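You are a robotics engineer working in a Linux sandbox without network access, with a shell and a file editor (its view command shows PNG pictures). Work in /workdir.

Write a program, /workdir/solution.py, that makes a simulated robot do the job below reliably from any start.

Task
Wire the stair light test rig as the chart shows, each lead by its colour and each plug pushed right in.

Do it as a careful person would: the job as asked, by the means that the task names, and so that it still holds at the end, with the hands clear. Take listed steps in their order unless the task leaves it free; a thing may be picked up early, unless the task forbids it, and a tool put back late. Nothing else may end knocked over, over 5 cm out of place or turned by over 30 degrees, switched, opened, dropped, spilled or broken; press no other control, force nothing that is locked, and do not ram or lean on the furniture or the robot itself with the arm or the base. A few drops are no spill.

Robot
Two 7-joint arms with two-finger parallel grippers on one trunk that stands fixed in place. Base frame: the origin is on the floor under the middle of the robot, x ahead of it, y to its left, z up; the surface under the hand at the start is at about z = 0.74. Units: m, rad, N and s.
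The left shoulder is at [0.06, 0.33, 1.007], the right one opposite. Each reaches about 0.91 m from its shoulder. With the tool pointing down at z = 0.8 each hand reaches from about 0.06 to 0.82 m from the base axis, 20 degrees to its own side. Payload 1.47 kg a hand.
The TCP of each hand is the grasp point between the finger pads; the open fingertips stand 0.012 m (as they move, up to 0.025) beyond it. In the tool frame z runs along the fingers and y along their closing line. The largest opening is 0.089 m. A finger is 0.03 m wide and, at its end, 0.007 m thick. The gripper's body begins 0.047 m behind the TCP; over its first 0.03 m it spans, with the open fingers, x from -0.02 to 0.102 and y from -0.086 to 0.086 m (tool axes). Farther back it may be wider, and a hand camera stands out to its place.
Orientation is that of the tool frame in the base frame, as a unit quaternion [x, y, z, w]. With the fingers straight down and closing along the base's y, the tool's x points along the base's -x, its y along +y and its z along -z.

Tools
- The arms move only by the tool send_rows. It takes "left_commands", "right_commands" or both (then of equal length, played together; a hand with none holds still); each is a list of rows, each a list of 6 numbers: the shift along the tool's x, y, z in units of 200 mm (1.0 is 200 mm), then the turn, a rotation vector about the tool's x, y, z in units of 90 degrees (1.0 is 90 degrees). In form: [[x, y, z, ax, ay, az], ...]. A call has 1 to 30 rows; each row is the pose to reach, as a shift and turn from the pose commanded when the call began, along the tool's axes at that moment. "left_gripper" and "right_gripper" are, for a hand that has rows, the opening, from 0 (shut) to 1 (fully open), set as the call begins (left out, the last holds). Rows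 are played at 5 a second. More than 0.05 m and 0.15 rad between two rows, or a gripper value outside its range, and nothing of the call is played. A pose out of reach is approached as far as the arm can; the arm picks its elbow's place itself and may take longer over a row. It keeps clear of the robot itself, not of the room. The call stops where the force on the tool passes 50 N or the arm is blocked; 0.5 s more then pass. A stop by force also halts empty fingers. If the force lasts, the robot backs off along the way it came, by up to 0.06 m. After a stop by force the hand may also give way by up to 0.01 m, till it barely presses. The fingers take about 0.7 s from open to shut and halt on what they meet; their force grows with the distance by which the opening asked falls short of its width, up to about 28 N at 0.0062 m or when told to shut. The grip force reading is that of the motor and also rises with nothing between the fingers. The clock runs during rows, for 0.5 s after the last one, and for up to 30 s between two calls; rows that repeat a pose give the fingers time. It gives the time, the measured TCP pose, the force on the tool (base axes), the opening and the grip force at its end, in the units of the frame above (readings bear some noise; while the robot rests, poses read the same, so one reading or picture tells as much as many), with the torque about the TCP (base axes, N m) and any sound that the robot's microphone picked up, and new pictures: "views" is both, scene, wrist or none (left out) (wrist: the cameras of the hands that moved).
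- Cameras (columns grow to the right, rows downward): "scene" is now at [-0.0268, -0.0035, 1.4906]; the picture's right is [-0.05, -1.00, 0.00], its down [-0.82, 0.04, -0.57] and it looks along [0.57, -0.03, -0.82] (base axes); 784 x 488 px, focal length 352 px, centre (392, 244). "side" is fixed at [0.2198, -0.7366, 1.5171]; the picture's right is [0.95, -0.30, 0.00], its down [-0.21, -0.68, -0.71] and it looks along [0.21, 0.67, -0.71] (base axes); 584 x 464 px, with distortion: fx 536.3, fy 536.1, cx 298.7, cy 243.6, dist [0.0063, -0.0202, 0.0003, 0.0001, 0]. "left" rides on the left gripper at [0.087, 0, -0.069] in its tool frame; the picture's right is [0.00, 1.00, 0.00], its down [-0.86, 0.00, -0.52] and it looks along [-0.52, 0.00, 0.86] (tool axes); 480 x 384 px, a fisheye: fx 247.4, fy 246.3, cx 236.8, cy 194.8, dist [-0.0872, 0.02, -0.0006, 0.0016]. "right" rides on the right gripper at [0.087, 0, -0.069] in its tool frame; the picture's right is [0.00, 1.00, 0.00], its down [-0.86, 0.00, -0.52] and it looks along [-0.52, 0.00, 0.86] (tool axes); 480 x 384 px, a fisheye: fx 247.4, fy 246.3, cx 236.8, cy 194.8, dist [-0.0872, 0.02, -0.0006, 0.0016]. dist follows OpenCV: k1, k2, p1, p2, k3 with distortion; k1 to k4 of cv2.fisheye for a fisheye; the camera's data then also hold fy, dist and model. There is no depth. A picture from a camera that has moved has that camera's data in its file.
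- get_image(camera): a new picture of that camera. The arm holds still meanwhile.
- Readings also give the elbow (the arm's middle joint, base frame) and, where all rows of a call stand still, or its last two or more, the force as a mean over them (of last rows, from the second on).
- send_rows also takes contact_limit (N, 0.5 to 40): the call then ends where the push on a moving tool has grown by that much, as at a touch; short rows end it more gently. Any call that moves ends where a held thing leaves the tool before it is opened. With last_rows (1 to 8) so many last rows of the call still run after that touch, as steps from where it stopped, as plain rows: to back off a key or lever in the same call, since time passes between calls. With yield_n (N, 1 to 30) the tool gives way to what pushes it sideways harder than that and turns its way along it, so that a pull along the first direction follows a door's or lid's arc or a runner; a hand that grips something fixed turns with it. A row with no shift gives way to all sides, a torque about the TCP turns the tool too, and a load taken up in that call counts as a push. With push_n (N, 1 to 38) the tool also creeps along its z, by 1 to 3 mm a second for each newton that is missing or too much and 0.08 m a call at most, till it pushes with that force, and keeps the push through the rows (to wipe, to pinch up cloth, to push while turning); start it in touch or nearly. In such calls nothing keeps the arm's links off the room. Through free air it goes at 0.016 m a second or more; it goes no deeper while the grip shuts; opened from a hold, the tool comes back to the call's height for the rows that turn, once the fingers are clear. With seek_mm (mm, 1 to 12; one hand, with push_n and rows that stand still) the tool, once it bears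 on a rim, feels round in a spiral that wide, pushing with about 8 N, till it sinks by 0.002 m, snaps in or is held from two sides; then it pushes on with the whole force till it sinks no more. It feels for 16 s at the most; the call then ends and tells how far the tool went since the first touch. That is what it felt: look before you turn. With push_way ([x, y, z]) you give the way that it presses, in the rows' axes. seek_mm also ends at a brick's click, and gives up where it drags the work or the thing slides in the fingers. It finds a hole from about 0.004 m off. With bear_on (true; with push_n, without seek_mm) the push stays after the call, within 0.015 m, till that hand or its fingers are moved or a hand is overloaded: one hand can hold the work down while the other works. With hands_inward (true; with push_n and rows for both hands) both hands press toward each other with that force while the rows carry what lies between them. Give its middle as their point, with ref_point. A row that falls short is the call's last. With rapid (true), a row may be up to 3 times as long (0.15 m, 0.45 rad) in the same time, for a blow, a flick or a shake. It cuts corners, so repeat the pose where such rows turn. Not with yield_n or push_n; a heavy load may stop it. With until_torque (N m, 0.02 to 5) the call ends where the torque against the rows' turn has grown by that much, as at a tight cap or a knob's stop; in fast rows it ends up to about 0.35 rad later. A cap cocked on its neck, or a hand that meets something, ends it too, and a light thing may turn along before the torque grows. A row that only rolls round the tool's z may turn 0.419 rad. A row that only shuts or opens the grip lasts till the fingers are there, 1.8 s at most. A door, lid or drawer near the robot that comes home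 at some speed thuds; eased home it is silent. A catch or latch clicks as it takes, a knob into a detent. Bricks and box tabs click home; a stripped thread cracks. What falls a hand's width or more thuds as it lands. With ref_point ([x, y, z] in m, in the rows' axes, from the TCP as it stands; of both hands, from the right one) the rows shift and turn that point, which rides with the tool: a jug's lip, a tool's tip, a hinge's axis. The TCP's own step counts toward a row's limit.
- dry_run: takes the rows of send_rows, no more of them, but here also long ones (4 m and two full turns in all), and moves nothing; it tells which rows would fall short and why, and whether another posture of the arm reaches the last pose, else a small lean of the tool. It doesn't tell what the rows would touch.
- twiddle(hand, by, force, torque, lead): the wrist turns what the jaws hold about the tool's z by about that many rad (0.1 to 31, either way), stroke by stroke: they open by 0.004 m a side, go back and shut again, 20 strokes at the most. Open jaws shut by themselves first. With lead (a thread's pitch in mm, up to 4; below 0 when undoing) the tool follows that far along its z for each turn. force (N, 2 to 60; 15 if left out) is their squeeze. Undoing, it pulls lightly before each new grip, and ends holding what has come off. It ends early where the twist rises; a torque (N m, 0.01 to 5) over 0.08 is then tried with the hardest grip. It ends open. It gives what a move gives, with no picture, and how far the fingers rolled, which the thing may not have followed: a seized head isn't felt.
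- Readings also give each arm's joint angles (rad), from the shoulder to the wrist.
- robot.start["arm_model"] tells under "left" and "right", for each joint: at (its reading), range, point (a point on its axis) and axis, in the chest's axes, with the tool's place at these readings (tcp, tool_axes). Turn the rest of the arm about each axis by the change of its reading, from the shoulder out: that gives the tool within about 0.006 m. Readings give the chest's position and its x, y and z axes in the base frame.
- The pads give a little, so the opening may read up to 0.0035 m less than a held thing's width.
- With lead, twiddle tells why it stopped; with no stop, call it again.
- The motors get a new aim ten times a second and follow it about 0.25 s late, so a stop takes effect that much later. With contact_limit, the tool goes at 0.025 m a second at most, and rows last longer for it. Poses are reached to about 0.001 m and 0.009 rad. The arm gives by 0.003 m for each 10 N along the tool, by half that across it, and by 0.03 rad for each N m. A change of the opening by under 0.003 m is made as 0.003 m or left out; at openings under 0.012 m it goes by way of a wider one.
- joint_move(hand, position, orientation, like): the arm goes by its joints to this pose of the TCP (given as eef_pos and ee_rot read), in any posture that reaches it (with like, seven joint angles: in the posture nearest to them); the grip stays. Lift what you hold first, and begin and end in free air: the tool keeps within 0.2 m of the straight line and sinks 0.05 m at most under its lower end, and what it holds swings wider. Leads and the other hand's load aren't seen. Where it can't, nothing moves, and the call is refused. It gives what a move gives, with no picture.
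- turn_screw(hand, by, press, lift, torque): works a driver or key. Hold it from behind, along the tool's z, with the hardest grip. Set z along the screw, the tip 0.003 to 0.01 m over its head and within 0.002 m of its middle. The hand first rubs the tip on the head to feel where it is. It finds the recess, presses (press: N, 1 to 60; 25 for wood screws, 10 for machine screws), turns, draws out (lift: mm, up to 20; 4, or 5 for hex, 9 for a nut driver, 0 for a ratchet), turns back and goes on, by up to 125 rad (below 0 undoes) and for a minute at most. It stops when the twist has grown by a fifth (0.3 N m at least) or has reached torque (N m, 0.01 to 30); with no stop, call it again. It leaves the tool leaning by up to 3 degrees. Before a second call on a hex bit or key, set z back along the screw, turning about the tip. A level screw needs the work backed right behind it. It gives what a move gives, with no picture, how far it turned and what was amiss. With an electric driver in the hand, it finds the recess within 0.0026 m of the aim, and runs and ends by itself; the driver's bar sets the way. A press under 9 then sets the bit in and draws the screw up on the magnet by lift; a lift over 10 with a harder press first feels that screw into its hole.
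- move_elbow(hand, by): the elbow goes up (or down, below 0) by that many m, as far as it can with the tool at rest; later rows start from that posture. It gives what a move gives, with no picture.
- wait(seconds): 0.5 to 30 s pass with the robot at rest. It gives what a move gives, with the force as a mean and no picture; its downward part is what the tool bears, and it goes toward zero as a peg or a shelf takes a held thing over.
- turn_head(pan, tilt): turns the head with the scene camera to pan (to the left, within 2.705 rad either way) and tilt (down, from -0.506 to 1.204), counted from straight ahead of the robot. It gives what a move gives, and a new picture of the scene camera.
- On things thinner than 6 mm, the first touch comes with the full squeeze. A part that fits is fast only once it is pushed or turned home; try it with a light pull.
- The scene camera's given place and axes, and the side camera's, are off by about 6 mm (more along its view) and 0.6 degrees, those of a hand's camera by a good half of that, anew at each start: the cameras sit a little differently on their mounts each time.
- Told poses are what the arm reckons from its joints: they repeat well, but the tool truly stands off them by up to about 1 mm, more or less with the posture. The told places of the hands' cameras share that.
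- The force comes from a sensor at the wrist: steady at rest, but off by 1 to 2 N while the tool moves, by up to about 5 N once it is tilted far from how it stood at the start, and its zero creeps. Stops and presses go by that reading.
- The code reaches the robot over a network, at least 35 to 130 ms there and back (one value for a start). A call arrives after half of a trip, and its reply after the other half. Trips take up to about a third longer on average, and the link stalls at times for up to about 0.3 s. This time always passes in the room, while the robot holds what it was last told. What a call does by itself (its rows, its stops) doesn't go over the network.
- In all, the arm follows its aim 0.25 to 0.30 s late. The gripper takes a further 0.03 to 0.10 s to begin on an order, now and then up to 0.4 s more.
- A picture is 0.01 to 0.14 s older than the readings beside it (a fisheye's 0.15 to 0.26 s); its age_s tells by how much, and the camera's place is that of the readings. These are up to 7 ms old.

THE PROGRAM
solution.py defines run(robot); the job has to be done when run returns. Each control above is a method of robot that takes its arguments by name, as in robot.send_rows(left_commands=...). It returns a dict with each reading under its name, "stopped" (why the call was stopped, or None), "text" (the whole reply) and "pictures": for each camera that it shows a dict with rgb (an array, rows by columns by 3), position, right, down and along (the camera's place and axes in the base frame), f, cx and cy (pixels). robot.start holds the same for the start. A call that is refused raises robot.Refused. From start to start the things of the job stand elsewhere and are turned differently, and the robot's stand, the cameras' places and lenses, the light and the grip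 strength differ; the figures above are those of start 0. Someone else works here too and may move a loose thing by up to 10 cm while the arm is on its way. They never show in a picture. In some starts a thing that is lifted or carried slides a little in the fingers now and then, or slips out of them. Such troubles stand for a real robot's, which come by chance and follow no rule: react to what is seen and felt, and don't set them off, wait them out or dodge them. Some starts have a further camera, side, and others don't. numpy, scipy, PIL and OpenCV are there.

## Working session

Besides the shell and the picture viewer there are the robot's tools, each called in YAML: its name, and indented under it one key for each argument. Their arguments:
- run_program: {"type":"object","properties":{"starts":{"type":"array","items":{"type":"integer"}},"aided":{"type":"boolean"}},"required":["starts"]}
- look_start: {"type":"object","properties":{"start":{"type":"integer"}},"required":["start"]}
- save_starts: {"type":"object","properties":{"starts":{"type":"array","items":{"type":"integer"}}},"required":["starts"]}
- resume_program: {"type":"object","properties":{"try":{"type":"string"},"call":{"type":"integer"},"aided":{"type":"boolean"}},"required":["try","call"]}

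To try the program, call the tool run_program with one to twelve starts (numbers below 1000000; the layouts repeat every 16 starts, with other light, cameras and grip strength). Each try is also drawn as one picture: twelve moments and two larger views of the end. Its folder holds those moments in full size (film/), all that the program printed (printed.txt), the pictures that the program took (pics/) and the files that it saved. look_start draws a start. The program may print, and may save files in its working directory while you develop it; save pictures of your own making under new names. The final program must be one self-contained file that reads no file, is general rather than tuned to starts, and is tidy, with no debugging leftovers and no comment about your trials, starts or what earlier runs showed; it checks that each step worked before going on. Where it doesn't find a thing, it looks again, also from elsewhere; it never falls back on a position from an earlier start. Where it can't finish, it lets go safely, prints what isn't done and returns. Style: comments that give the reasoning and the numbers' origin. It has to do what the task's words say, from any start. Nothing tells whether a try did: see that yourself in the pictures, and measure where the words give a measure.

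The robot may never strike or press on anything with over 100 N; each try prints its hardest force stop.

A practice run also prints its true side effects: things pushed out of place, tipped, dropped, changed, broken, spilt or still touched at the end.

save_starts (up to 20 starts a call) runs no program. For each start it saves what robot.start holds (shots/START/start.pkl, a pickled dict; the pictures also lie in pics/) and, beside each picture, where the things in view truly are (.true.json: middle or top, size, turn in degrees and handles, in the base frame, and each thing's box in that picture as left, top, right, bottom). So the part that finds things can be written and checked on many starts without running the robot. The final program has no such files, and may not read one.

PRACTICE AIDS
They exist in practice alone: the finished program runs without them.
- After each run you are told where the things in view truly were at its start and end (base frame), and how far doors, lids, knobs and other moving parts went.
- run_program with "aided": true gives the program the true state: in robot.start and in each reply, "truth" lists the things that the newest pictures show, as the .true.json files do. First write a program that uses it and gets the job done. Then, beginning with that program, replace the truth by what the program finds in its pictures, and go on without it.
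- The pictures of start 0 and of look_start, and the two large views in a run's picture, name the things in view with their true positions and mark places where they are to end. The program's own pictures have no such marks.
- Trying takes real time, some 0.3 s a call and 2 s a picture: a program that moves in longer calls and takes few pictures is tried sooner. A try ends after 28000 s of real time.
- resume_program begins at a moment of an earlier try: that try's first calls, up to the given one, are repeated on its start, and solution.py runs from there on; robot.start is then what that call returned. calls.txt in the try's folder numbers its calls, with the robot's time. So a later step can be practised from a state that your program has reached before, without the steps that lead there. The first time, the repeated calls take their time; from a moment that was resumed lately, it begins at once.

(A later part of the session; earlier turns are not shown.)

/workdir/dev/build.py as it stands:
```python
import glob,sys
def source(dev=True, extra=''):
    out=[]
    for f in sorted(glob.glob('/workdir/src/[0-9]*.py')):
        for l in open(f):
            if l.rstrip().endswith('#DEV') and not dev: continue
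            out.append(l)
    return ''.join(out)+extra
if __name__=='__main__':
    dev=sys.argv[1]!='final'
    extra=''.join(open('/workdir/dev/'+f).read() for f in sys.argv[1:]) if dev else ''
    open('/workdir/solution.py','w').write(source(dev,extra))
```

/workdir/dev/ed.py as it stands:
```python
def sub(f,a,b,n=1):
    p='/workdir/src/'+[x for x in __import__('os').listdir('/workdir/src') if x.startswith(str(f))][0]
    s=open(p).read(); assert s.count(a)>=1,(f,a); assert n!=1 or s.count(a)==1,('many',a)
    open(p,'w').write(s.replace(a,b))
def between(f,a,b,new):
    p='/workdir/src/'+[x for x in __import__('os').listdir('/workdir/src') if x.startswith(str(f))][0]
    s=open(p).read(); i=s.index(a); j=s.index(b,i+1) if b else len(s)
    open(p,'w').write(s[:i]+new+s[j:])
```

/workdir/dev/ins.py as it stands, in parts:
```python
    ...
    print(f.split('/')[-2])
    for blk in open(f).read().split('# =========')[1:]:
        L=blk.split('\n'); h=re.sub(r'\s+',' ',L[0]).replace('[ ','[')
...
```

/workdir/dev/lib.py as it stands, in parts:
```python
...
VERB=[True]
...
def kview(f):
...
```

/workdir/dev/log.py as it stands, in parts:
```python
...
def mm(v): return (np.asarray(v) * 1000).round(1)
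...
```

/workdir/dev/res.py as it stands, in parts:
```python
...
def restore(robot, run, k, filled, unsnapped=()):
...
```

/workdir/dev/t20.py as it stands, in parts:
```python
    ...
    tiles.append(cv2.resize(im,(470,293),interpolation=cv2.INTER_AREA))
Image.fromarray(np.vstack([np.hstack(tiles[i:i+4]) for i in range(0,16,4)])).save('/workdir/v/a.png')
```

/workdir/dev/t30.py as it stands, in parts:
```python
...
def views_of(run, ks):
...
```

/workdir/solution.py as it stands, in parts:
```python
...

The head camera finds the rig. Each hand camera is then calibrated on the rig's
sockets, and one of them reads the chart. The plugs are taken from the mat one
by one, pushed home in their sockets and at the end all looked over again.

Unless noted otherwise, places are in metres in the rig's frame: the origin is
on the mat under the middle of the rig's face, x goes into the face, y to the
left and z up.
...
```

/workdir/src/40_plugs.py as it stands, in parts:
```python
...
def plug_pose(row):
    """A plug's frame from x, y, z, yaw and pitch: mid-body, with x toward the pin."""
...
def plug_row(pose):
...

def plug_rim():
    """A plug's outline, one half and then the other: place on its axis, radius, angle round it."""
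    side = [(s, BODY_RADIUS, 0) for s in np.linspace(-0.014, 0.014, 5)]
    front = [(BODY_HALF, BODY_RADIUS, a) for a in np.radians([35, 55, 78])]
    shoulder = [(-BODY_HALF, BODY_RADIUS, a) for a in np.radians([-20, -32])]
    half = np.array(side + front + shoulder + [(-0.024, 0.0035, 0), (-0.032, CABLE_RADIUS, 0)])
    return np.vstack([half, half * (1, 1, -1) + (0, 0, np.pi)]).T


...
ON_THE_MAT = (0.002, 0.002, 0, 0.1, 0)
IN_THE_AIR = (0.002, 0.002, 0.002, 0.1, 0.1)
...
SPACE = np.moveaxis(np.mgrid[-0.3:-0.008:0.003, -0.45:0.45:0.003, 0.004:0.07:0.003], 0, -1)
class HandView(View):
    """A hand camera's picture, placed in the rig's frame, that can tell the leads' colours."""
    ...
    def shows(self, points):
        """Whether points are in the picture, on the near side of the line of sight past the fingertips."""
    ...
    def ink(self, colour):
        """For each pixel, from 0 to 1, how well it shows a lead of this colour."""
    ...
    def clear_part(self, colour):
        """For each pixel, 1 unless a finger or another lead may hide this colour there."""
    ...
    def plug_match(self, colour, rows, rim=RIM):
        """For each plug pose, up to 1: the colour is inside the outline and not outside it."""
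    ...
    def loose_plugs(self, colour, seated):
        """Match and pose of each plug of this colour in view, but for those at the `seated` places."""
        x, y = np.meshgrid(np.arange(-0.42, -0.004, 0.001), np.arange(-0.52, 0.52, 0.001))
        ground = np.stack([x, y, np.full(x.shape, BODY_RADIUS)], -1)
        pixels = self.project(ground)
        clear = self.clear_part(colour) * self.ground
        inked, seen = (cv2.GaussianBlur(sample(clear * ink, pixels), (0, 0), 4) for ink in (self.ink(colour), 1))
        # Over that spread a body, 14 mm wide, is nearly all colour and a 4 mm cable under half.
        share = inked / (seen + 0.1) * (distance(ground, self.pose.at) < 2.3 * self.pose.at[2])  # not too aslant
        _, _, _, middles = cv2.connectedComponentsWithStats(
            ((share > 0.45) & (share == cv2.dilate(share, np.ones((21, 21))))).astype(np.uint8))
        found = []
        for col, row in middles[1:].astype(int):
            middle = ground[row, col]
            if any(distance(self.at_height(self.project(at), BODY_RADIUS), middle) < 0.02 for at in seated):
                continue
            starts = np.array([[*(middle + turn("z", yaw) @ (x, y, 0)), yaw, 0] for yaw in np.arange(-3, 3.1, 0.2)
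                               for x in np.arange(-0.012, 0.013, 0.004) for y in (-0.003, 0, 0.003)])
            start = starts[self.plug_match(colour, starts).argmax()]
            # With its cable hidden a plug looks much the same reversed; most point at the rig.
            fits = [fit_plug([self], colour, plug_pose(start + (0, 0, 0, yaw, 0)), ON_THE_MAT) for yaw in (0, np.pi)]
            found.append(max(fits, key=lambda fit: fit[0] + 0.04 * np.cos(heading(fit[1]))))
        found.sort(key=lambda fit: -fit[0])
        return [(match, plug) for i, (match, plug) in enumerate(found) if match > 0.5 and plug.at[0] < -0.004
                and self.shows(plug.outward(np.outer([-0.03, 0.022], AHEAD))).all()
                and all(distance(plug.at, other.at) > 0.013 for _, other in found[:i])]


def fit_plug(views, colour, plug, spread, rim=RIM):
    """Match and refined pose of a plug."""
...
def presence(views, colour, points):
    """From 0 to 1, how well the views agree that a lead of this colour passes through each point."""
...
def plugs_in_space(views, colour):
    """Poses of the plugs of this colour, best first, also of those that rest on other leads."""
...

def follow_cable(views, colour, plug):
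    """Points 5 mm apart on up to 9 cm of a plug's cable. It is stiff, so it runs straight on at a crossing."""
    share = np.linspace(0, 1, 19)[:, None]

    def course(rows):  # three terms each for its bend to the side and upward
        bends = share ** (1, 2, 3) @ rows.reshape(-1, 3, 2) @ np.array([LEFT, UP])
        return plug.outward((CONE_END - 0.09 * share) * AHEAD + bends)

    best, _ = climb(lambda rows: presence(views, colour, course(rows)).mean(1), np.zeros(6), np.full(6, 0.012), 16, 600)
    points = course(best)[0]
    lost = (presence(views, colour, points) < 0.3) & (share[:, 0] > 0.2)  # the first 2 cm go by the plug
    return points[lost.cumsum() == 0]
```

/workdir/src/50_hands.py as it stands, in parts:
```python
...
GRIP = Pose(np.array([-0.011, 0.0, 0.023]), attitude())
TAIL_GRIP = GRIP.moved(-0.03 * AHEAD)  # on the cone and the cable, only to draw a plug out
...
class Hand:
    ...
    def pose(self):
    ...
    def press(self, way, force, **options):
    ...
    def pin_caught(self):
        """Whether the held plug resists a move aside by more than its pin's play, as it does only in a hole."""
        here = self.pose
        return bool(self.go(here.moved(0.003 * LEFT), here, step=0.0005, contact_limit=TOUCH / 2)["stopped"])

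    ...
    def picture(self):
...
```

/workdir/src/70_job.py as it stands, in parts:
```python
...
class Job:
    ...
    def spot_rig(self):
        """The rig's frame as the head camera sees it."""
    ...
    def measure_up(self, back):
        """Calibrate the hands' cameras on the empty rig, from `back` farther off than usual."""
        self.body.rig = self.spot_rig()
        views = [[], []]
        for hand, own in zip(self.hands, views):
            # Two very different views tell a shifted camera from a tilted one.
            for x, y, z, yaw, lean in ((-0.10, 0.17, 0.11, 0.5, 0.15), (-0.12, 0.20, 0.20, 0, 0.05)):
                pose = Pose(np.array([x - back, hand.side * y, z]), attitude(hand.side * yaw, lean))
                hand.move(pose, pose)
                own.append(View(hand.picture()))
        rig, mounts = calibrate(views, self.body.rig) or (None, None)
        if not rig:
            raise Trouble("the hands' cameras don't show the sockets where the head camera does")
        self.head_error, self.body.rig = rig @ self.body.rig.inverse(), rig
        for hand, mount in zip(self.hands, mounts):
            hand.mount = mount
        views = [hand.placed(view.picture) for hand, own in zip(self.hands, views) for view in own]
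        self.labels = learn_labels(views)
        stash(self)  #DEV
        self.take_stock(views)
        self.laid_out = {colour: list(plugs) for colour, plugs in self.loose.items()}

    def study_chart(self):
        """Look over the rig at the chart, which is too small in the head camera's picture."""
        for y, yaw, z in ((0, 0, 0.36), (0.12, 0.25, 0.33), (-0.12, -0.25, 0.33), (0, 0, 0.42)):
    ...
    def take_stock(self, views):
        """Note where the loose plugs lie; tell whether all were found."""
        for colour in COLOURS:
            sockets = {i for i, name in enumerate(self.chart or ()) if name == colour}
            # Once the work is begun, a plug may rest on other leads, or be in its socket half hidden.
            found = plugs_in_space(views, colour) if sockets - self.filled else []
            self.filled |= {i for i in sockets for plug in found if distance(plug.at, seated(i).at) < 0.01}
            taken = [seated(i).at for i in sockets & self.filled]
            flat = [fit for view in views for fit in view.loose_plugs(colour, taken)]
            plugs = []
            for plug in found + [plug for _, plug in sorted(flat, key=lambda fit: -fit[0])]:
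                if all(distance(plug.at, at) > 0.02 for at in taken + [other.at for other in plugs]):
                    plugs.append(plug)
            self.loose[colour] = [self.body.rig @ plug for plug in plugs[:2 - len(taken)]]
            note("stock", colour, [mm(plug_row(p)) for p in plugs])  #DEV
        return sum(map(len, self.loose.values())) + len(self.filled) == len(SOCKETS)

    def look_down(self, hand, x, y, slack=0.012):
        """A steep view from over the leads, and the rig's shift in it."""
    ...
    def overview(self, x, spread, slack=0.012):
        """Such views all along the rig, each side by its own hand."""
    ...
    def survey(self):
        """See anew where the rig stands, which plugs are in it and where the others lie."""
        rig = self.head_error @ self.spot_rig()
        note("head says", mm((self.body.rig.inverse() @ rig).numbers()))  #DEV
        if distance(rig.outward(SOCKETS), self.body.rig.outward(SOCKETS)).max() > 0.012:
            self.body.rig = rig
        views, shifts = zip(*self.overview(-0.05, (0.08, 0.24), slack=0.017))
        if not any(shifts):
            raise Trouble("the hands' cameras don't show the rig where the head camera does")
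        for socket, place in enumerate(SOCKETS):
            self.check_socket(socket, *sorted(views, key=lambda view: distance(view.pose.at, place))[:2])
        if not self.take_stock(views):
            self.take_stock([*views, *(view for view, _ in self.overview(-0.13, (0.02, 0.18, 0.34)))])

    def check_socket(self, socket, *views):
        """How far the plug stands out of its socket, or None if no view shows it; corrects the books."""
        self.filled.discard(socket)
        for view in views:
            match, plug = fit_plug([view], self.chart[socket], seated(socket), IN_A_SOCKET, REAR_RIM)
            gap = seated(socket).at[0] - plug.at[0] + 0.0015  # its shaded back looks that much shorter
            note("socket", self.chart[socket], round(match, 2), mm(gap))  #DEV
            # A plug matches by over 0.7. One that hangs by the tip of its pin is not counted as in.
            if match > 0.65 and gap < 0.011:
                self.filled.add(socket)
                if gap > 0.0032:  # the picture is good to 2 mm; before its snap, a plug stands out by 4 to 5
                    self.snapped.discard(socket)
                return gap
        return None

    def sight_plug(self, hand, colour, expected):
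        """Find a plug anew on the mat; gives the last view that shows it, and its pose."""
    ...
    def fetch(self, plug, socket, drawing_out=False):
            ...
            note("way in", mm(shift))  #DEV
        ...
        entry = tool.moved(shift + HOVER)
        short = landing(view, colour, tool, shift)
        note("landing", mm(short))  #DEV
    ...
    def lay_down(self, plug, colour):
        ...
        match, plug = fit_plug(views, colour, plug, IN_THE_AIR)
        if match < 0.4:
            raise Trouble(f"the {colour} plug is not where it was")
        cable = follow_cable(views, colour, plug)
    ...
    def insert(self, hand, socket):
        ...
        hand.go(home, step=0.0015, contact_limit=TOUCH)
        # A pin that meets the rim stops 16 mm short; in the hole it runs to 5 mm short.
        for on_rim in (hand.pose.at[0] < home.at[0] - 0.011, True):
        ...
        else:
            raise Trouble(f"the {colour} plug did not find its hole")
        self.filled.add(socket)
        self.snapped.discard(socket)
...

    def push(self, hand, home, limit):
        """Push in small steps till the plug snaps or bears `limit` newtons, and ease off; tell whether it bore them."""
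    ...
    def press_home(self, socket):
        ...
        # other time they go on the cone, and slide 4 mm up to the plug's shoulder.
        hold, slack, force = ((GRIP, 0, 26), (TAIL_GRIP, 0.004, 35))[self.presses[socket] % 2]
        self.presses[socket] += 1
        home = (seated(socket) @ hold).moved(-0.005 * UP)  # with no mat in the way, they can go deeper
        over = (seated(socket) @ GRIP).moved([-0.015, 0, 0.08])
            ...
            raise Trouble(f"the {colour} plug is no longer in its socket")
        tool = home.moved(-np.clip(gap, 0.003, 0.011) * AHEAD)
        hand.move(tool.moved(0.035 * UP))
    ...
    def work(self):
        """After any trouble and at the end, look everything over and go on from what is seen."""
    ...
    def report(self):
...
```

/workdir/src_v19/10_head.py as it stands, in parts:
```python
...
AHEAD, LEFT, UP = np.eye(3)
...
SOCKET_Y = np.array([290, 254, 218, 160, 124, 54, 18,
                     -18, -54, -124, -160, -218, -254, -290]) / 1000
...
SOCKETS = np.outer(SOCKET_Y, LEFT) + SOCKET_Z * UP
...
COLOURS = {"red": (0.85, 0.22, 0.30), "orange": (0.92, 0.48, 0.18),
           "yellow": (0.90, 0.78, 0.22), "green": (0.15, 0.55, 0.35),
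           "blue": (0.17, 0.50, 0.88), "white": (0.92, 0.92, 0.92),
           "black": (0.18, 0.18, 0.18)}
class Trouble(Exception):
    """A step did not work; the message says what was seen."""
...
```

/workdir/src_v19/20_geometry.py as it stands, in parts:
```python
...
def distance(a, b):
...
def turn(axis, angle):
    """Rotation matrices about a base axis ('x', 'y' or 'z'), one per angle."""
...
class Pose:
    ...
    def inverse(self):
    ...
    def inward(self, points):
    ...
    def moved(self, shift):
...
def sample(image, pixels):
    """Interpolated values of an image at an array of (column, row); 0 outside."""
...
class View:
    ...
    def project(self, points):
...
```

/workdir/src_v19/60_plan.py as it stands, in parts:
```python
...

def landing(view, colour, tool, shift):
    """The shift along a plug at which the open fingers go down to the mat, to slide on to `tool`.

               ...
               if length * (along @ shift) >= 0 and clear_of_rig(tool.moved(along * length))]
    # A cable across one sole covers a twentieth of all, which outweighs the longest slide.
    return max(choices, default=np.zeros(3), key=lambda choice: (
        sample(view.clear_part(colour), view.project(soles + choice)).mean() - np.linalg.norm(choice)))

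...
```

```bash
cd /workdir/dev; python3 - <<'E'
from ed import *
between('70','        # A pin that meets the rim stops','        else:\n            raise Trouble(f"the {colour} plug did not find','''        # A pin stops 16 mm short on the rim and 10 mm short if it jams in the mouth; else it runs to 5 mm short.
        for seeking in (hand.pose.at[0] < home.at[0] - 0.011, True):
            if seeking and self.body.snaps == snaps:
                hand.press(AHEAD, 8, seek_mm=7)
            if self.body.snaps == snaps:  # not held, the rig stays put up to 13 N in its middle and 8 N at its ends
                self.push(hand, home, 13 - 17 * abs(SOCKET_Y[socket]))
            # The depth alone misleads if the plug has slid or tilted in the fingers.
            if self.body.snaps > snaps or ((seeking or hand.pose.at[0] > home.at[0] - 0.007) and hand.pin_caught()):
                break
''')
sub('70','''        self.filled.add(socket)
        self.snapped.discard(socket)
''','''        self.filled.add(socket)
        self.snapped.discard(socket)
        del self.presses[socket]
''')
sub('50','here.moved(0.003 * LEFT), here','here.moved(0.006 * LEFT), here')
sub('70','''            # A plug matches by over 0.7. One that hangs by the tip of its pin is not counted as in.
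            if match > 0.65 and gap < 0.011:''','''            # A plug matches by over 0.7. One that hangs by the tip of its pin, or still
            # jams in the socket's mouth after two pushes, has to be put in afresh.
            if match > 0.65 and gap < (0.013 if self.presses[socket] < 2 else 0.009):''')
sub('70','''        hold, slack, force = ((GRIP, 0, 26), (TAIL_GRIP, 0.004, 35))[self.presses[socket] % 2]
        self.presses[socket] += 1
''','''        hold, slack, force = ((GRIP, 0, 26), (TAIL_GRIP, 0.004, 35))[self.presses[socket] % 2]
        self.presses[socket] += 1
''')
sub('70','np.clip(gap, 0.003, 0.011)','max(gap, 0.003)')
E
cat > t34.py <<'E'
from t30 import *
V=views_of('021_start179',(678,680,683,685,687,689,691,694,696,698))
c='yellow'
solid = gaussian_filter(presence(V, c, SPACE), 1.3); peaks = (solid > 0.3) & (solid == maximum_filter(solid, 9))
print([(mm(p).round(0).astype(int).tolist(),round(float(s),2)) for s,p in sorted(zip(solid[peaks],SPACE[peaks]),key=lambda t:-t[0])[:12]])
T=[V[-1].rig.inward(np.array(p)) for p in ([0.597, 0.383, 0.758],[0.6, 0.361, 0.756])]; print(mm(T))
for t,yaw in zip(T,(0.56,0.16)):
    for v in V:
        if v.shows(t):
            m,p=fit_plug([v],c,plug_pose([t[0]-0.003,t[1],0.007,yaw,0]),ON_THE_MAT); print(round(m,2),mm(plug_row(p)),mm(v.pose.at))
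v=V[-1]
Image.fromarray(np.hstack([v.picture['rgb'],np.repeat((v.ink(c)*255).astype(np.uint8)[...,None],3,2),np.repeat((v.clear_part(c)*255).astype(np.uint8)[...,None],3,2)])).rotate(180).save('/workdir/v/a.png')
for t in T: px=v.project(t).round().astype(int); print(v.hue[px[1]-2:px[1]+3,px[0]-2:px[0]+3].round(0).ravel())
E
python3 t34.py
```

```text
[([-141, 339, 10], 0.77), ([-9, 126, 43], 0.67), ([-186, 324, 4], 0.52), ([-156, 351, 67], 0.37), ([-9, 174, 43], 0.33), ([-99, 405, 4], 0.31)]
[[-130.9  357.4   10.7]
 [-127.7  335.5    8.7]]
0.25 [-133.   355.3    7.   609.     0. ] [-139.5   80.   218.2]
0.46 [-133.5  356.1    7.   620.7   -0. ] [-139.1  243.1  218.3]
0.17 [-132.2  360.3    7.   617.2   -0. ] [-219.7  -17.8  219.4]
0.19 [-130.4  363.6    7.   730.9   -0. ] [-220.4   20.1  219.2]
0.42 [-132.7  356.7    7.   617.1    0. ] [-219.4  182.3  218.1]
0.47 [-133.3  355.5    7.   551.5    0. ] [-218.6  340.2  218.3]
0.33 [-130.2  334.1    7.   112.    -0. ] [-139.5   80.   218.2]
0.45 [-130.8  335.6    7.   176.4   -0. ] [-139.1  243.1  218.3]
0.33 [-131.3  336.9    7.   142.3    0. ] [-219.7  -17.8  219.4]
0.34 [-130.9  335.3    7.   141.5   -0. ] [-220.4   20.1  219.2]
0.42 [-131.3  335.4    7.   175.8    0. ] [-219.4  182.3  218.1]
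0.45 [-131.4  335.7    7.   182.8   -0. ] [-218.6  340.2  218.3]
[49. 48. 48. 48. 48. 49. 48. 48. 48. 48. 49. 49. 49. 49. 49. 49. 49. 49. 49. 49. 49. 49. 49. 49. 49.]
[49. 49. 49. 48. 48. 49. 49. 49. 48. 48. 49. 49. 49. 48. 48. 49. 49. 49. 49. 49. 49. 49. 49. 49. 49.]
```

View /workdir/v/a.png

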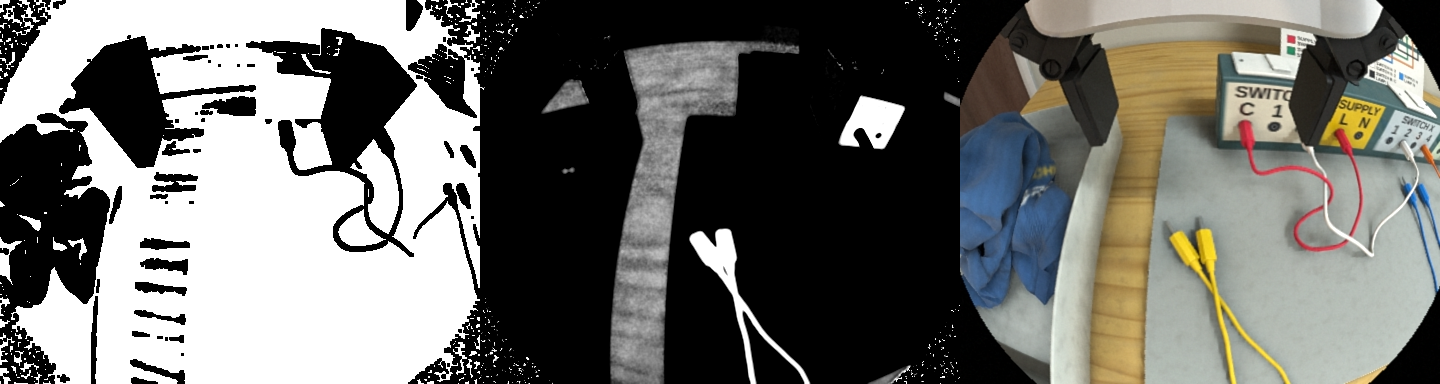

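```bash
cd /workdir/dev; cat > t35.py <<'E'
from t30 import *
import re,os
def cands(views,colour):
    solid = gaussian_filter(presence(views, colour, SPACE), 1.3)
    peaks = (solid > 0.3) & (solid == maximum_filter(solid, 9)) & (SPACE[..., 0] < -0.01)
    found = []
    o=np.argsort(-solid[peaks])[:10]
    for middle,s in zip(SPACE[peaks][o],solid[peaks][o]):
        near = sorted(views, key=lambda view: distance(view.pose.at, middle) - view.shows(middle))[:4]
        near = [view for view in near if view.shows(middle)] or near
        starts = np.array([[*(middle + turn("z", yaw) @ (x, 0, 0)), yaw, pitch] for yaw in np.arange(-3, 3.1, 0.2)
                           for pitch in np.arange(-0.6, 0.7, 0.3) for x in np.arange(-0.008, 0.009, 0.004)])
        start = starts[np.sum([view.plug_match(colour, starts) for view in near], 0).argmax()]
        found.append((*fit_plug(near, colour, plug_pose(start), IN_THE_AIR),s))
    return found
S=[]
for d in sorted(glob.glob('/workdir/runs/01[89]_*')+glob.glob('/workdir/runs/02*')):
    ks=sorted(int(re.search(r'k(\d+)_',f).group(1)) for f in glob.glob(d+'/k*look_down.pkl')+glob.glob(d+'/k*overview.pkl'))
    groups=[]
    for k in ks:
        if groups and k-groups[-1][-1]<=4: groups[-1].append(k)
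        else: groups.append([k])
    g=[g for g in groups if len(g)==10]
    if not '018' in d: S+=[(os.path.basename(d),x) for x in g]
print(len(S))
for run,ks in S[int(sys.argv[1])::2]:
    V=views_of(run,ks)
    print(run,ks[0])
    for c in COLOURS:
        F=sorted(cands(V,c),key=lambda f:-f[0])
        good=[p for m,p,s in F if m>0.55]
        print('  ',c,'|'.join(f'{m:.2f} s{s:.2f} {mm(p.at).round(0).astype(int).tolist()}' if m<0.55 else f'{m:.2f}' for m,p,s in F if m>0.3 and (m>0.55 or all(distance(p.at,g.at)>0.02 for g in good))),flush=True)
E
(timeout 560 python3 t35.py 0 > /tmp/o0 & timeout 560 python3 t35.py 1 > /tmp/o1; wait); cat /tmp/o0 /tmp/o1 | cut -c1-200 | grep "start\|\[\|^[0-9]"
```

```text
3
019_start145 559
   red 0.53 s0.64 [-16, 160, 44]|0.51 s0.56 [-16, 290, 43]
   white 0.94|0.85|0.35 s0.45 [-12, 204, 66]|0.31 s0.38 [-7, 270, 65]
   black 0.71|0.60|0.32 s0.43 [-44, -122, 71]
021_start179 891
   red 0.56|0.53 s0.65 [-15, 160, 44]|0.37 s0.35 [-31, 263, 64]
   yellow 0.38 s0.53 [-202, 319, 6]
   blue 0.63|0.50 s0.67 [-17, 124, 43]
   white 0.81|0.39 s0.39 [-15, -189, 65]|0.32 s0.39 [-28, 177, 69]|0.32 s0.40 [-18, 265, 69]
3
021_start179 678
   yellow 0.35 s0.52 [-199, 320, 7]
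   green 0.61|0.55 s0.68 [-76, -302, 7]
   white 0.75|0.43 s0.31 [-16, -183, 70]|0.33 s0.39 [-30, 175, 69]
   black 0.72|0.70|0.32 s0.39 [-44, -121, 71]
```

```bash
cd /workdir/dev; python3 - <<'E'
from ed import *
between('40','    found = []\n    for middle in SPACE[peaks]','def follow_cable','''    found = []
    for middle, solidity in sorted(zip(SPACE[peaks], solid[peaks]), key=lambda peak: -peak[1])[:10]:
        near = sorted(views, key=lambda view: distance(view.pose.at, middle) - view.shows(middle))[:4]
        near = [view for view in near if view.shows(middle)] or near
        starts = guesses_about(middle, np.arange(-0.6, 0.7, 0.3))
        start = starts[np.sum([view.plug_match(colour, starts) for view in near], 0).argmax()]
        match, plug = fit_plug(near, colour, plug_pose(start), IN_THE_AIR)
        # Between its letters a pale panel looks somewhat like a white plug. Two plugs
        # side by side hide a part of each other's outline, but make a very solid patch.
        if match > (0.65 if colour == "white" else 0.45) - 0.12 * (solidity > 0.7):
            found.append((match, plug))
    return [plug for _, plug in sorted(found, key=lambda fit: -fit[0])]


''')
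sub('40','''            starts = np.array([[*(middle + turn("z", yaw) @ (x, y, 0)), yaw, 0] for yaw in np.arange(-3, 3.1, 0.2)
                               for x in np.arange(-0.012, 0.013, 0.004) for y in (-0.003, 0, 0.003)])
''','''            starts = guesses_about(middle, [0])
''')
sub('40','''def plug_rim():''','''def guesses_about(middle, pitches):
    """Rows for the poses of a plug in a patch of colour about `middle`, which it may share with its twin."""
    shifts = np.array(list(itertools.product(np.arange(-3, 4) * 0.004, np.arange(-2, 3) * 0.0033, [0])))
    return np.array([[*at, yaw, pitch] for yaw in np.arange(-3, 3.1, 0.2)
                     for at in middle + shifts @ turn("z", yaw).T for pitch in pitches])


def plug_rim():''')
sub('70','''        if match < 0.4:
            raise''','''        if match < 0.3:
            raise''')
sub('60','def landing(view, colour, tool, shift):','def landing(view, tool, shift):')
sub('60','''    # A cable across one sole covers a twentieth of all, which outweighs the longest slide.
    return max(choices, default=np.zeros(3), key=lambda choice: (
        sample(view.clear_part(colour), view.project(soles + choice)).mean() - np.linalg.norm(choice)))''','''    bare = view.clear_part("black")  # free of every lead that can be told from a shadow
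    # A cable across one sole covers a twentieth of all, which outweighs the longest slide.
    return max(choices, default=np.zeros(3),
               key=lambda choice: sample(bare, view.project(soles + choice)).mean() - np.linalg.norm(choice))''')
sub('70','landing(view, colour, tool, shift)','landing(view, tool, shift)')
E
cat > t36.py <<'E'
from t30 import *
V=views_of('021_start179',(678,680,683,685,687,689,691,694,696,698))
for c in COLOURS:
    t=time.time(); print(c,[mm(plug_row(p)).round(0).tolist() for p in plugs_in_space(V,c)],round(time.time()-t,1))
print([mm(plug_row(p)).round(0).tolist() for p in plugs_in_space(V[:4],'yellow')])
for k in (663,665):
    v=kview(glob.glob(f'/workdir/runs/021_start179/k{k}_*')[0]); t=time.time(); print([(round(m,2),mm(plug_row(p))) for m,p in v.loose_plugs('yellow',[])],time.time()-t)
E
python3 t36.py; cat res.py x1.py
```

```text
red [[-16.0, 290.0, 43.0, -0.0, -20.0], [-15.0, 160.0, 43.0, -0.0, -21.0]] 1.5
orange [[-16.0, -54.0, 43.0, 9.0, 9.0], [-15.0, -254.0, 42.0, -19.0, 4.0]] 2.6
yellow [[-131.0, 336.0, 6.0, 178.0, 20.0]] 1.5
green [[-75.0, -346.0, 7.0, -20.0, 45.0], [-76.0, -302.0, 7.0, -13.0, 46.0]] 1.0
blue [[-75.0, -22.0, 7.0, 11.0, 9.0], [-75.0, 22.0, 7.0, 4.0, 18.0]] 1.3
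white [[-18.0, 18.0, 44.0, -20.0, 19.0]] 1.4
black [[-14.0, -160.0, 42.0, -5.0, 19.0], [-14.0, -290.0, 42.0, -70.0, 160.0]] 2.0
[[-138.0, 321.0, 64.0, 861.0, 210.0], [-199.0, 320.0, 7.0, -2782.0, -81.0]]
[] 0.5899827480316162
[(np.float32(0.62), array([-131.2,  335. ,    7. ,  151.6,    0. ]))] 0.5886900424957275

import glob as _g
def restore(robot, run, k, filled, unsnapped=()):
    job = Job(robot)
    s = _pk.load(open(f'/workdir/runs/{run}/stash.pkl','rb'))
    job.labels = s['labels']
    for h, m in zip(job.hands, s['mounts']): h.mount = Pose.of(m)
    job.body.rig = Pose.of(_pk.load(open(_g.glob(f'/workdir/runs/{run}/k{k:03d}*')[0],'rb'))['rig'])
    job.head_error = Pose(np.zeros(3), np.eye(3))
    job.chart = "red yellow white red blue yellow white green orange blue black green orange black".split()
    idx = lambda y: int(abs(SOCKET_Y*1000-y).argmin())
    job.filled = {idx(y) for y in filled}; job.snapped = job.filled - {idx(y) for y in unsnapped}
    L=dict(yellow=(346,302),orange=(238,194),red=(130,86),blue=(22,-22),black=(-86,-130),white=(-194,-238),green=(-302,-346))
    job.laid_out = {c:[job.body.rig @ plug_pose([-.074,y/1000,.007,0,0]) for y in v] for c,v in L.items()}
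    job.loose = {c:list(v)[:2-sum(job.chart[i]==c for i in job.filled)] for c,v in job.laid_out.items()}
    job.idx = idx
    return job

def run(robot):
    job = restore(robot, '009_start57', 147, (-54,-254,290,160,254), (254,))
    job.press_home(job.idx(254))
    job.check_socket(job.look(job.hands[0])[0], job.idx(254))
    note(true_plugs(job.body,'yellow'))
```

```bash
cd /workdir/dev; cat > t37.py <<'E'
# landing and loose_plugs: new against logged
from lib import *
import re
VERB[0]=False
for run in sys.argv[1:]:
    L=open(f'/workdir/runs/{run}/log.txt').read().split('\n'); out=[]
    for i,l in enumerate(L):
        if '=====' in l: colour=l.split()[2]; exp=l
        if 'sight_plug' in l and 'get_image' in l: k=int(l.split()[0][1:])
        if '# found' in l: found=[np.array(eval('['+x+']'))/1000 for x in re.findall(r'array\(\[([^\]]*)\]\)\)',l)]
        if '# way in' in l: shift=np.array(l.split('[')[1].split(']')[0].split(),float)/1000
        if '# landing' in l:
            old=np.array(l.split('[')[1].split(']')[0].split(),float)
            at=np.array(re.search(r'at=\[([^\]]*)\]',L[i+1]).group(1).split(),float)/1000-shift
            if not found: continue
            row=min(found,key=lambda r:distance(r[:2],at[:2]))
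            v=kview(glob.glob(f'/workdir/runs/{run}/k{k:03d}_*')[0])
            new=mm(landing(v,plug_pose(row)@GRIP,shift))
            F=v.loose_plugs(colour,[]); d=min([distance(p.at,row[:3]) for m,p in F],default=9)
            out.append(f'{colour[:3]} {old[0]:.0f}'+(f'->{new[0]:.0f}' if abs(new[0]-old[0])>1 else '')+(f' d={d*1000:.1f}' if d>0.0007 else '')+(f' n{len(found)}>{len(F)}' if len(F)!=len(found) else ''))
    print(run,'; '.join(out))
E
(python3 t37.py 021_start179 021_start182 017_start132 > /tmp/o0 & python3 t37.py 021_start169 021_start170 017_start135 > /tmp/o1; wait); cat /tmp/o0 /tmp/o1
```

```text
021_start179 whi 0 d=2.3; whi 0 d=1.6; whi 0 d=1.9; bla 0 d=0.8; bla 0; ora -4; ora 0; ora 2 d=2.8; red 32 d=0.9; red 26; red 4; red 7; red 27; yel 0->31; yel 0; yel 0->32 d=0.8; blu -16 d=1.5; blu 0; gre 0 d=3.2; gre 0 d=1.2
021_start182 whi 0; whi 0; bla 0; bla 0; ora 0->-8 d=0.8; ora 0 d=1.6; red 32 d=2.1; red 25->18 d=1.3; yel 0 d=1.4; yel 0 d=0.7; blu 0 d=1.6; blu 0; gre 0 d=0.9; gre 0 d=1.2
017_start132 whi 0 d=1.4; whi 0 d=1.3; bla 0 d=1.7; bla 0 d=1.5; ora -8 d=1.3; ora 0 d=2.7; red 32 d=2.0; red 0 d=2.5; yel 0 d=2.2; yel 0 d=1.0; blu -4; blu 0 d=0.9; gre 0 d=2.2; gre 0 d=1.4
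021_start169 whi 0 d=1.8; whi 0 d=1.3; bla 0; bla 0; ora -4; ora 0 d=1.1; red 32; red 30; yel 0 d=0.9; yel 0; blu 0 d=0.8; blu 0; gre 0 d=1.6; gre 0 d=1.6
021_start170 whi 0 d=2.2; whi 0 d=1.3; bla 0; bla 0 d=0.8; ora -8; ora 0 d=1.6; red 32 d=1.1; red 0; yel 0; yel 0; blu 0 d=0.8; blu 0 d=1.3; gre 0 d=0.8; gre 0
017_start135 whi 0 d=0.7; whi 0; bla 0; bla 0 d=1.3; ora -4->-8 d=1.9; ora 0 d=1.3; red 32 d=0.8; red 0 d=1.1; yel 0; yel 0; blu 0; blu 0; gre 0; gre 0 d=1.3
```

```bash
cd /workdir/dev; python3 - <<'E'
from ed import *
sub('70','''        """Note where the loose plugs lie; tell whether all were found."""''','''        """Note where the loose plugs lie."""''')
sub('70','''        return sum(map(len, self.loose.values())) + len(self.filled) == len(SOCKETS)
''','')
sub('70','''        if not self.take_stock(views):
''','''        self.take_stock(views)
        # More than 0.1 m before the rig, too few of these views show a plug to be sure of it.
        sure = [plug for plugs in self.loose.values() for plug in plugs if self.body.rig.inward(plug.at)[0] > -0.1]
        if len(sure) + len(self.filled) < len(SOCKETS):
''')
E
cat > x2.py <<'E'

def run(robot):
    job = restore(robot, '021_start179', 671, (18,218,-290,-160,-54,-254,290,160))
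    job.head_error = job.body.rig @ job.spot_rig().inverse()
    job.work(); job.report()
E
cat > t38.py <<'E'
from lib import *
import importlib.util
old={}
exec(''.join(l for f in sorted(glob.glob('/workdir/src_v19/[0-9]*.py')) for l in open(f) if not l.rstrip().endswith('#DEV')),sys.modules.setdefault('oldm',type(sys)('oldm')).__dict__)
O=sys.modules['oldm']; D=[]
for f in sorted(glob.glob('/workdir/runs/021_start170/k*sight_plug.pkl'))[1::2]:
    v=kview(f); o=O.HandView(v.picture,v.pose,v.tool,v.picture['width'])
    for c in COLOURS:
        a=v.loose_plugs(c,[]); b=o.loose_plugs(c,[])
        if len(a)!=len(b): print(f[-24:],c,[(round(float(m),2),mm(p.at)) for m,p in a],[(round(float(m),2),mm(p.at)) for m,p in b])
        D+=[min([distance(p.at,q.at) for _,q in a],default=9) for _,p in b]
print(len(D),np.percentile(np.array(D)*1000,[50,90,99,100]))
E
python3 t38.py; python3 build.py final && python3 lint.py; python3 build.py log.py res.py x2.py; sed -n 670,676p ../runs/021_start179/calls.txt | cut -c1-140; grep -c . ../runs/021_start179/calls.txt; grep -n "1315.7" ../runs/021_start179/calls.txt | cut -c1-140
```

```text
70/k168_l_sight_plug.pkl white [(0.57, array([-136.3,  105.6,    7. ])), (0.52, array([-74.8,  15.2,   7. ]))] []
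70/k441_l_sight_plug.pkl yellow [] [(0.51, array([-83.4, 129.7,   7. ]))]
58 [   0.        0.     3870.0502 9000.    ]
undefined set()
unused set()
longest 120 lines 1543
670 1220.2 s send_rows
671 1220.2 s get_image
672 1223.1 s send_rows
673 1223.1 s get_image
674 1224.3 s dry_run
675 1224.4 s dry_run
676 1225.2 s send_rows
980
725:725 1315.7 s send_rows
```

resume_program:
  try: "021_start179"
  call: 725

```text
start 179: the program ran to its end; ended at 1941 s after 372 calls; force stops 0; side effects: none; picture: runs/022_start179/film.png
truly, at the start (base frame, m): red lead middle [0.534, 0.133, 0.751]; red plug middle [0.652, 0.155, 0.755], turned 89.0 degrees; red plug middle [0.652, 0.111, 0.755], turned 89.0 degrees; yellow lead middle [0.536, 0.349, 0.751]; yellow plug middle [0.654, 0.371, 0.755], turned 89.0 degrees; yellow plug middle [0.654, 0.327, 0.755], turned 89.0 degrees; white lead middle [0.53, -0.19, 0.751]; white plug middle [0.649, -0.169, 0.755], turned 89.0 degrees; white plug middle [0.649, -0.213, 0.755], turned 89.0 degrees; blue lead middle [0.532, 0.026, 0.751]; blue plug middle [0.651, 0.047, 0.755], turned 89.0 degrees; blue plug middle [0.651, 0.003, 0.755], turned 89.0 degrees; green lead middle [0.529, -0.298, 0.751]; green plug middle [0.648, -0.277, 0.755], turned 89.0 degrees; green plug middle [0.648, -0.321, 0.755], turned 89.0 degrees; orange lead middle [0.535, 0.241, 0.751]
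truly, at the end (base frame, m): red lead middle [0.631, 0.242, 0.777]; red plug middle [0.716, 0.314, 0.79], turned 88.0 degrees; red plug middle [0.714, 0.184, 0.79], turned 89.0 degrees; yellow lead middle [0.64, 0.167, 0.781]; yellow plug middle [0.713, 0.078, 0.79], turned -90.0 degrees; yellow plug middle [0.715, 0.278, 0.79], turned -90.0 degrees; white lead middle [0.63, 0.164, 0.777]; white plug middle [0.712, 0.042, 0.79], turned 89.0 degrees; white plug middle [0.714, 0.242, 0.79], turned 89.0 degrees; blue lead middle [0.616, 0.026, 0.771]; blue plug middle [0.714, 0.148, 0.79], turned 90.0 degrees; blue plug middle [0.711, -0.1, 0.79], turned 89.0 degrees; green lead middle [0.62, -0.093, 0.775]; green plug middle [0.71, -0.194, 0.79], turned 89.0 degrees; green plug middle [0.712, 0.006, 0.79], turned 90.0 degrees; orange lead middle [0.621, -0.128, 0.774]
14 of 14 plugs are right in.
```

```bash
cd /workdir; grep -n "TROUBLE\|=========\|# pinch" runs/022_start179/log.txt | sed -E 's/ +/ /g; s/# =========//' | cut -c1-90; cat > dev/P <<'E'
#!/bin/bash
for d in /workdir/runs/$1; do basename $d; grep "pin_caught" $d/log.txt | sed -E 's/.* ([LR]) n=[0-9]+ at=\[([^ ]*) ([^ ]*) .*F=(\[[^]]*\]).*contact_limit.: 3.0\} (stopped in row [0-9]+)?.*/\1 \2 \5;/; s/stopped in row/S/' | tr '\n' ' '; echo; done
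E
chmod +x dev/P; dev/P '022_*'; python3 dev/touch.py '022_*'; n=$(grep -n "did not snap" runs/021_start182/log.txt | cut -d: -f1); dev/L 021_start182 $((n-32)) $n 150 | grep -v "rig_shift\|park"; sed -n "$n,$((n+95))p" runs/021_start182/log.txt | grep "push<\|====\|socket blue" | sed -E 's/ r=.* F=/ F=/; s/ T=.*\]//' | cut -c1-140
```

```text
76:  yellow [-131.1 335.6 6.6] 254.0
116:  yellow press 254.0
143:  blue [-75.7 21.6 7.3] 124.0
186:  blue press 124.0
212:  blue [-75.6 -22.7 6.9] -124.0
256:  blue press -124.0
283:  green [ -76.6 -301.4 7. ] -218.0
323:  green press -218.0
349:  green [ -75.5 -345.9 6.5] -18.0
393:  green press -18.0
487:  yellow [-150.2 363. 6.5] 54.0
529:  yellow press 54.0
022_start179
L -33.1 S 9; L -30.9 S 8; R -31.4 S 8; R -30.9 S 7; R -31.1 S 6; L -31.1 S 9; 
022_start179 -13K -8 -11 -4 -10 -11K
 # socket blue 0.93 6.7
 # done False []
 # ========= blue press -124.0
c497 t=862.8 press_home<wire_all R n=2 at=[-42.2 -124.2 144.5] r=[0.004 -0.003 -0.006] F=[0.0 -1.1 -1.0] w=26.9 q=[-0.7 0.7 1. 1.8 -0.8 0.9 -2.5] 
 # socket blue 0.9 6.5
c499 t=864.1 press_home<wire_all R n=2 at=[-33.8 -123.7 96.2] r=[-0.005 0.005 0.005] F=[-0.2 -0.5 -0.6] w=26.9 q=[-0.6 0.8 0.9 1.7 -0.9 0.8 -2.5] 
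c500 t=867.3 reached<lower R n=13 at=[-33.3 -124.5 59. ] r=[-0.001 0.001 0.002] F=[0.1 -0.5 -0.8] w=26.9 q=[-0.6 0.8 0.9 1.8 -1. 0.7 -2.4] {cl6} 
c501 t=868.5 set_opening<press_home R n=2 at=[-33.3 -124.6 59. ] r=[-0.002 0.001 0.002] F=[0.2 -0.9 -0.8] w=13.9 q=[-0.6 0.8 0.9 1.8 -1. 0.7 -2.4] 
c502 t=873.1 steady<press_home L n=15 at=[33.9 88.5 144.4] r=[-0.014 -0.088 -0.349] F=[-0.2 0.1 0.4] w=0.0 q=[0.2 1.2 0.9 0.8 -1. 1.1 -2.7] 
c503 t=875.6 steady<press_home L n=10 at=[33.4 87.8 132. ] r=[-0.016 -0.092 -0.349] F=[-0.8 0.2 0.8] w=0.0 q=[0.2 1.2 0.9 0.8 -1. 1.1 -2.7] {cl4} stop
c504 t=877.9 press<steady L n=8 at=[31.3 89.1 132.5] r=[-0.032 -0.141 -0.345] F=[15.8 -7.7 26.1] w=0.0 q=[0.1 1.1 0.9 1. -1. 1. -2.6] {'push_n': 32 'b
c505 t=878.7 push<press_home R n=1 at=[-33.4 -124.5 59.1] r=[-0.001 0.003 0.002] F=[-4.3 -0.5 0.8] w=13.9 q=[-0.6 0.8 0.9 1.8 -1. 0.8 -2.4] 
c506 t=879.5 push<press_home R n=1 at=[-33.3 -124.5 59.2] r=[-0.001 0.009 0.004] F=[-7.9 -0.8 1.2] w=13.9 q=[-0.6 0.8 0.9 1.7 -1. 0.8 -2.4] 
c507 t=880.4 push<press_home R n=1 at=[-33. -124.2 59. ] r=[0. 0.001 -0.004] F=[-12.1 -1.4 1.5] w=13.9 q=[-0.6 0.8 0.9 1.8 -1. 0.7 -2.4] 
c508 t=881.3 push<press_home R n=1 at=[-32.5 -124.1 59.1] r=[0. 0.003 -0.002] F=[-15.7 -1.4 1.1] w=13.9 q=[-0.6 0.8 0.9 1.7 -1. 0.8 -2.4] 
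c509 t=882.1 push<press_home R n=1 at=[-32. -124.1 59.2] r=[0. 0.005 -0.002] F=[-18.7 -0.6 2.1] w=13.9 q=[-0.6 0.8 0.9 1.7 -1. 0.8 -2.4] 
c510 t=882.9 push<press_home R n=1 at=[-31.5 -124.2 59.1] r=[0.001 0.007 0.004] F=[-20.8 -0.6 0.4] w=13.9 q=[-0.6 0.8 0.9 1.7 -1. 0.8 -2.4] 
c511 t=883.8 push<press_home R n=1 at=[-31.3 -124.1 59.2] r=[-0.001 0.007 0.002] F=[-25.4 -2.0 2.1] w=13.9 q=[-0.6 0.8 0.9 1.7 -1. 0.8 -2.4] 
c512 t=884.7 push<press_home R n=1 at=[-31.2 -124.1 59.1] r=[-0.001 0.003 0.002] F=[-26.8 -1.2 1.3] w=13.9 q=[-0.6 0.8 0.9 1.7 -1. 0.8 -2.4] 
c513 t=885.5 push<press_home R n=1 at=[-31.5 -124.1 58.8] r=[0.004 -0.015 0. ] F=[-6.2 1.8 -2.1] w=13.9 q=[-0.6 0.8 0.9 1.8 -1. 0.7 -2.4] 
c516 t=892.7 set_opening<let_go R n=2 at=[-31.5 -124.1 58.8] r=[0.006 -0.021 -0.001] F=[0.4 -0.4 -0.3] w=24.0 q=[-0.6 0.8 0.9 1.8 -1. 0.7 -2.4] 
c517 t=896.4 let_go<press_home R n=3 at=[-33.1 -126.3 139. ] r=[0.004 -0.037 0. ] F=[0.2 -0.6 -1.3] w=24.0 q=[-0.7 0.7 1. 1.8 -0.8 0.8 -2.5] {cl3.5} 
 # socket blue 0.92 5.1
 # TROUBLE the blue plug did not snap home
  # socket blue 0.0 -24.9
  # socket blue 0.0 -5.9
  # socket blue 0.86 4.3
  # ========= blue press -124.0
  # socket blue 0.9 5.0
c542 t=946.6 w=2456 push<press_home R n=1 at=[-61.4 -123.9 59.9] F=[-3.7, -0.4, 1.2]   
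c543 t=947.5 w=2460 push<press_home R n=1 at=[-61.4 -123.7 59.8] F=[-7.5, -0.4, 1.0]   
c544 t=948.4 w=2464 push<press_home R n=1 at=[-61.3 -123.6 59.7] F=[-12.0, -1.2, 1.2]   
c545 t=949.2 w=2467 push<press_home R n=1 at=[-61.3 -123.5 59.6] F=[-15.5, -1.0, 1.3]   
c546 t=950.0 w=2470 push<press_home R n=1 at=[-61.2 -123.5 59.6] F=[-19.1, -1.0, 1.4]   
c547 t=950.8 w=2473 push<press_home R n=1 at=[-60.3 -123.2 59.8] F=[-21.6, -1.0, 1.0]   
c548 t=951.6 w=2477 push<press_home R n=1 at=[-58.1 -123.1 60. ] F=[-19.2, 0.1, -0.1]   
c549 t=952.5 w=2480 push<press_home R n=1 at=[-53.9 -123.2 61.9] F=[-16.7, 0.2, -0.1]   heard: snap
c550 t=953.3 w=2484 push<press_home R n=1 at=[-54.1 -123.2 61.6] F=[-2.8, 2.6, -2.7]   
  # socket blue 0.83 0.9
  # ========= blue [-73.6  24.1   7.1] 124.0
```

View /workdir/runs/022_start179/film.png

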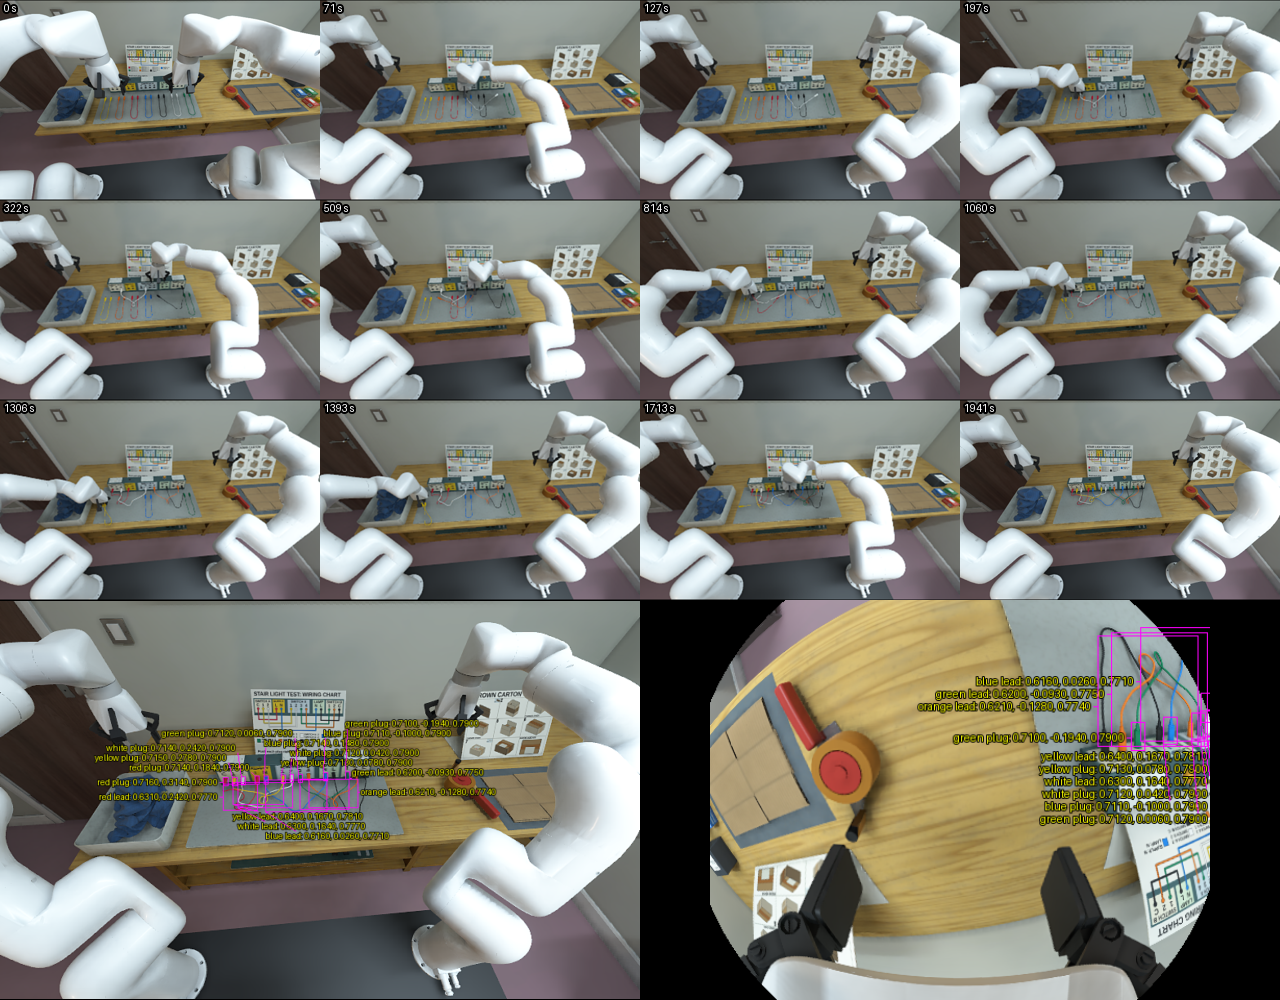

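```bash
cd /workdir/dev; python3 - <<'E'
from ed import *
sub('10','''The head camera finds the rig. Each hand camera is then calibrated on the rig's
sockets, and one of them reads the chart. The plugs are taken from the mat one
by one, pushed home in their sockets and at the end all looked over again.
''','''The head camera finds the rig. Each hand camera is then calibrated on the rig's
sockets, and one of them reads the chart. The plugs are taken from the mat one
by one and put into their sockets. The rig is too light to take a firm push, so
the other hand bears down on it while a plug is pushed till it is heard to snap
home. After any trouble, and at the end, everything is looked over again.
''')
E
python3 build.py final && python3 lint.py; python3 - <<'E'
import importlib.util
s=importlib.util.spec_from_file_location('zz','/workdir/solution.py'); m=importlib.util.module_from_spec(s); s.loader.exec_module(m)
g={}; exec(open('/workdir/solution.py').read(),g); g={'__name__':'whatever'}; exec(open('/workdir/solution.py').read(),g); print('loads')
E
cp -r ../src ../src_v22; python3 build.py log.py; df -h /workdir | tail -1
```

```text
undefined set()
unused set()
longest 120 lines 1545
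loads
/dev/vda        252G  5.5G   76G   7% /
```

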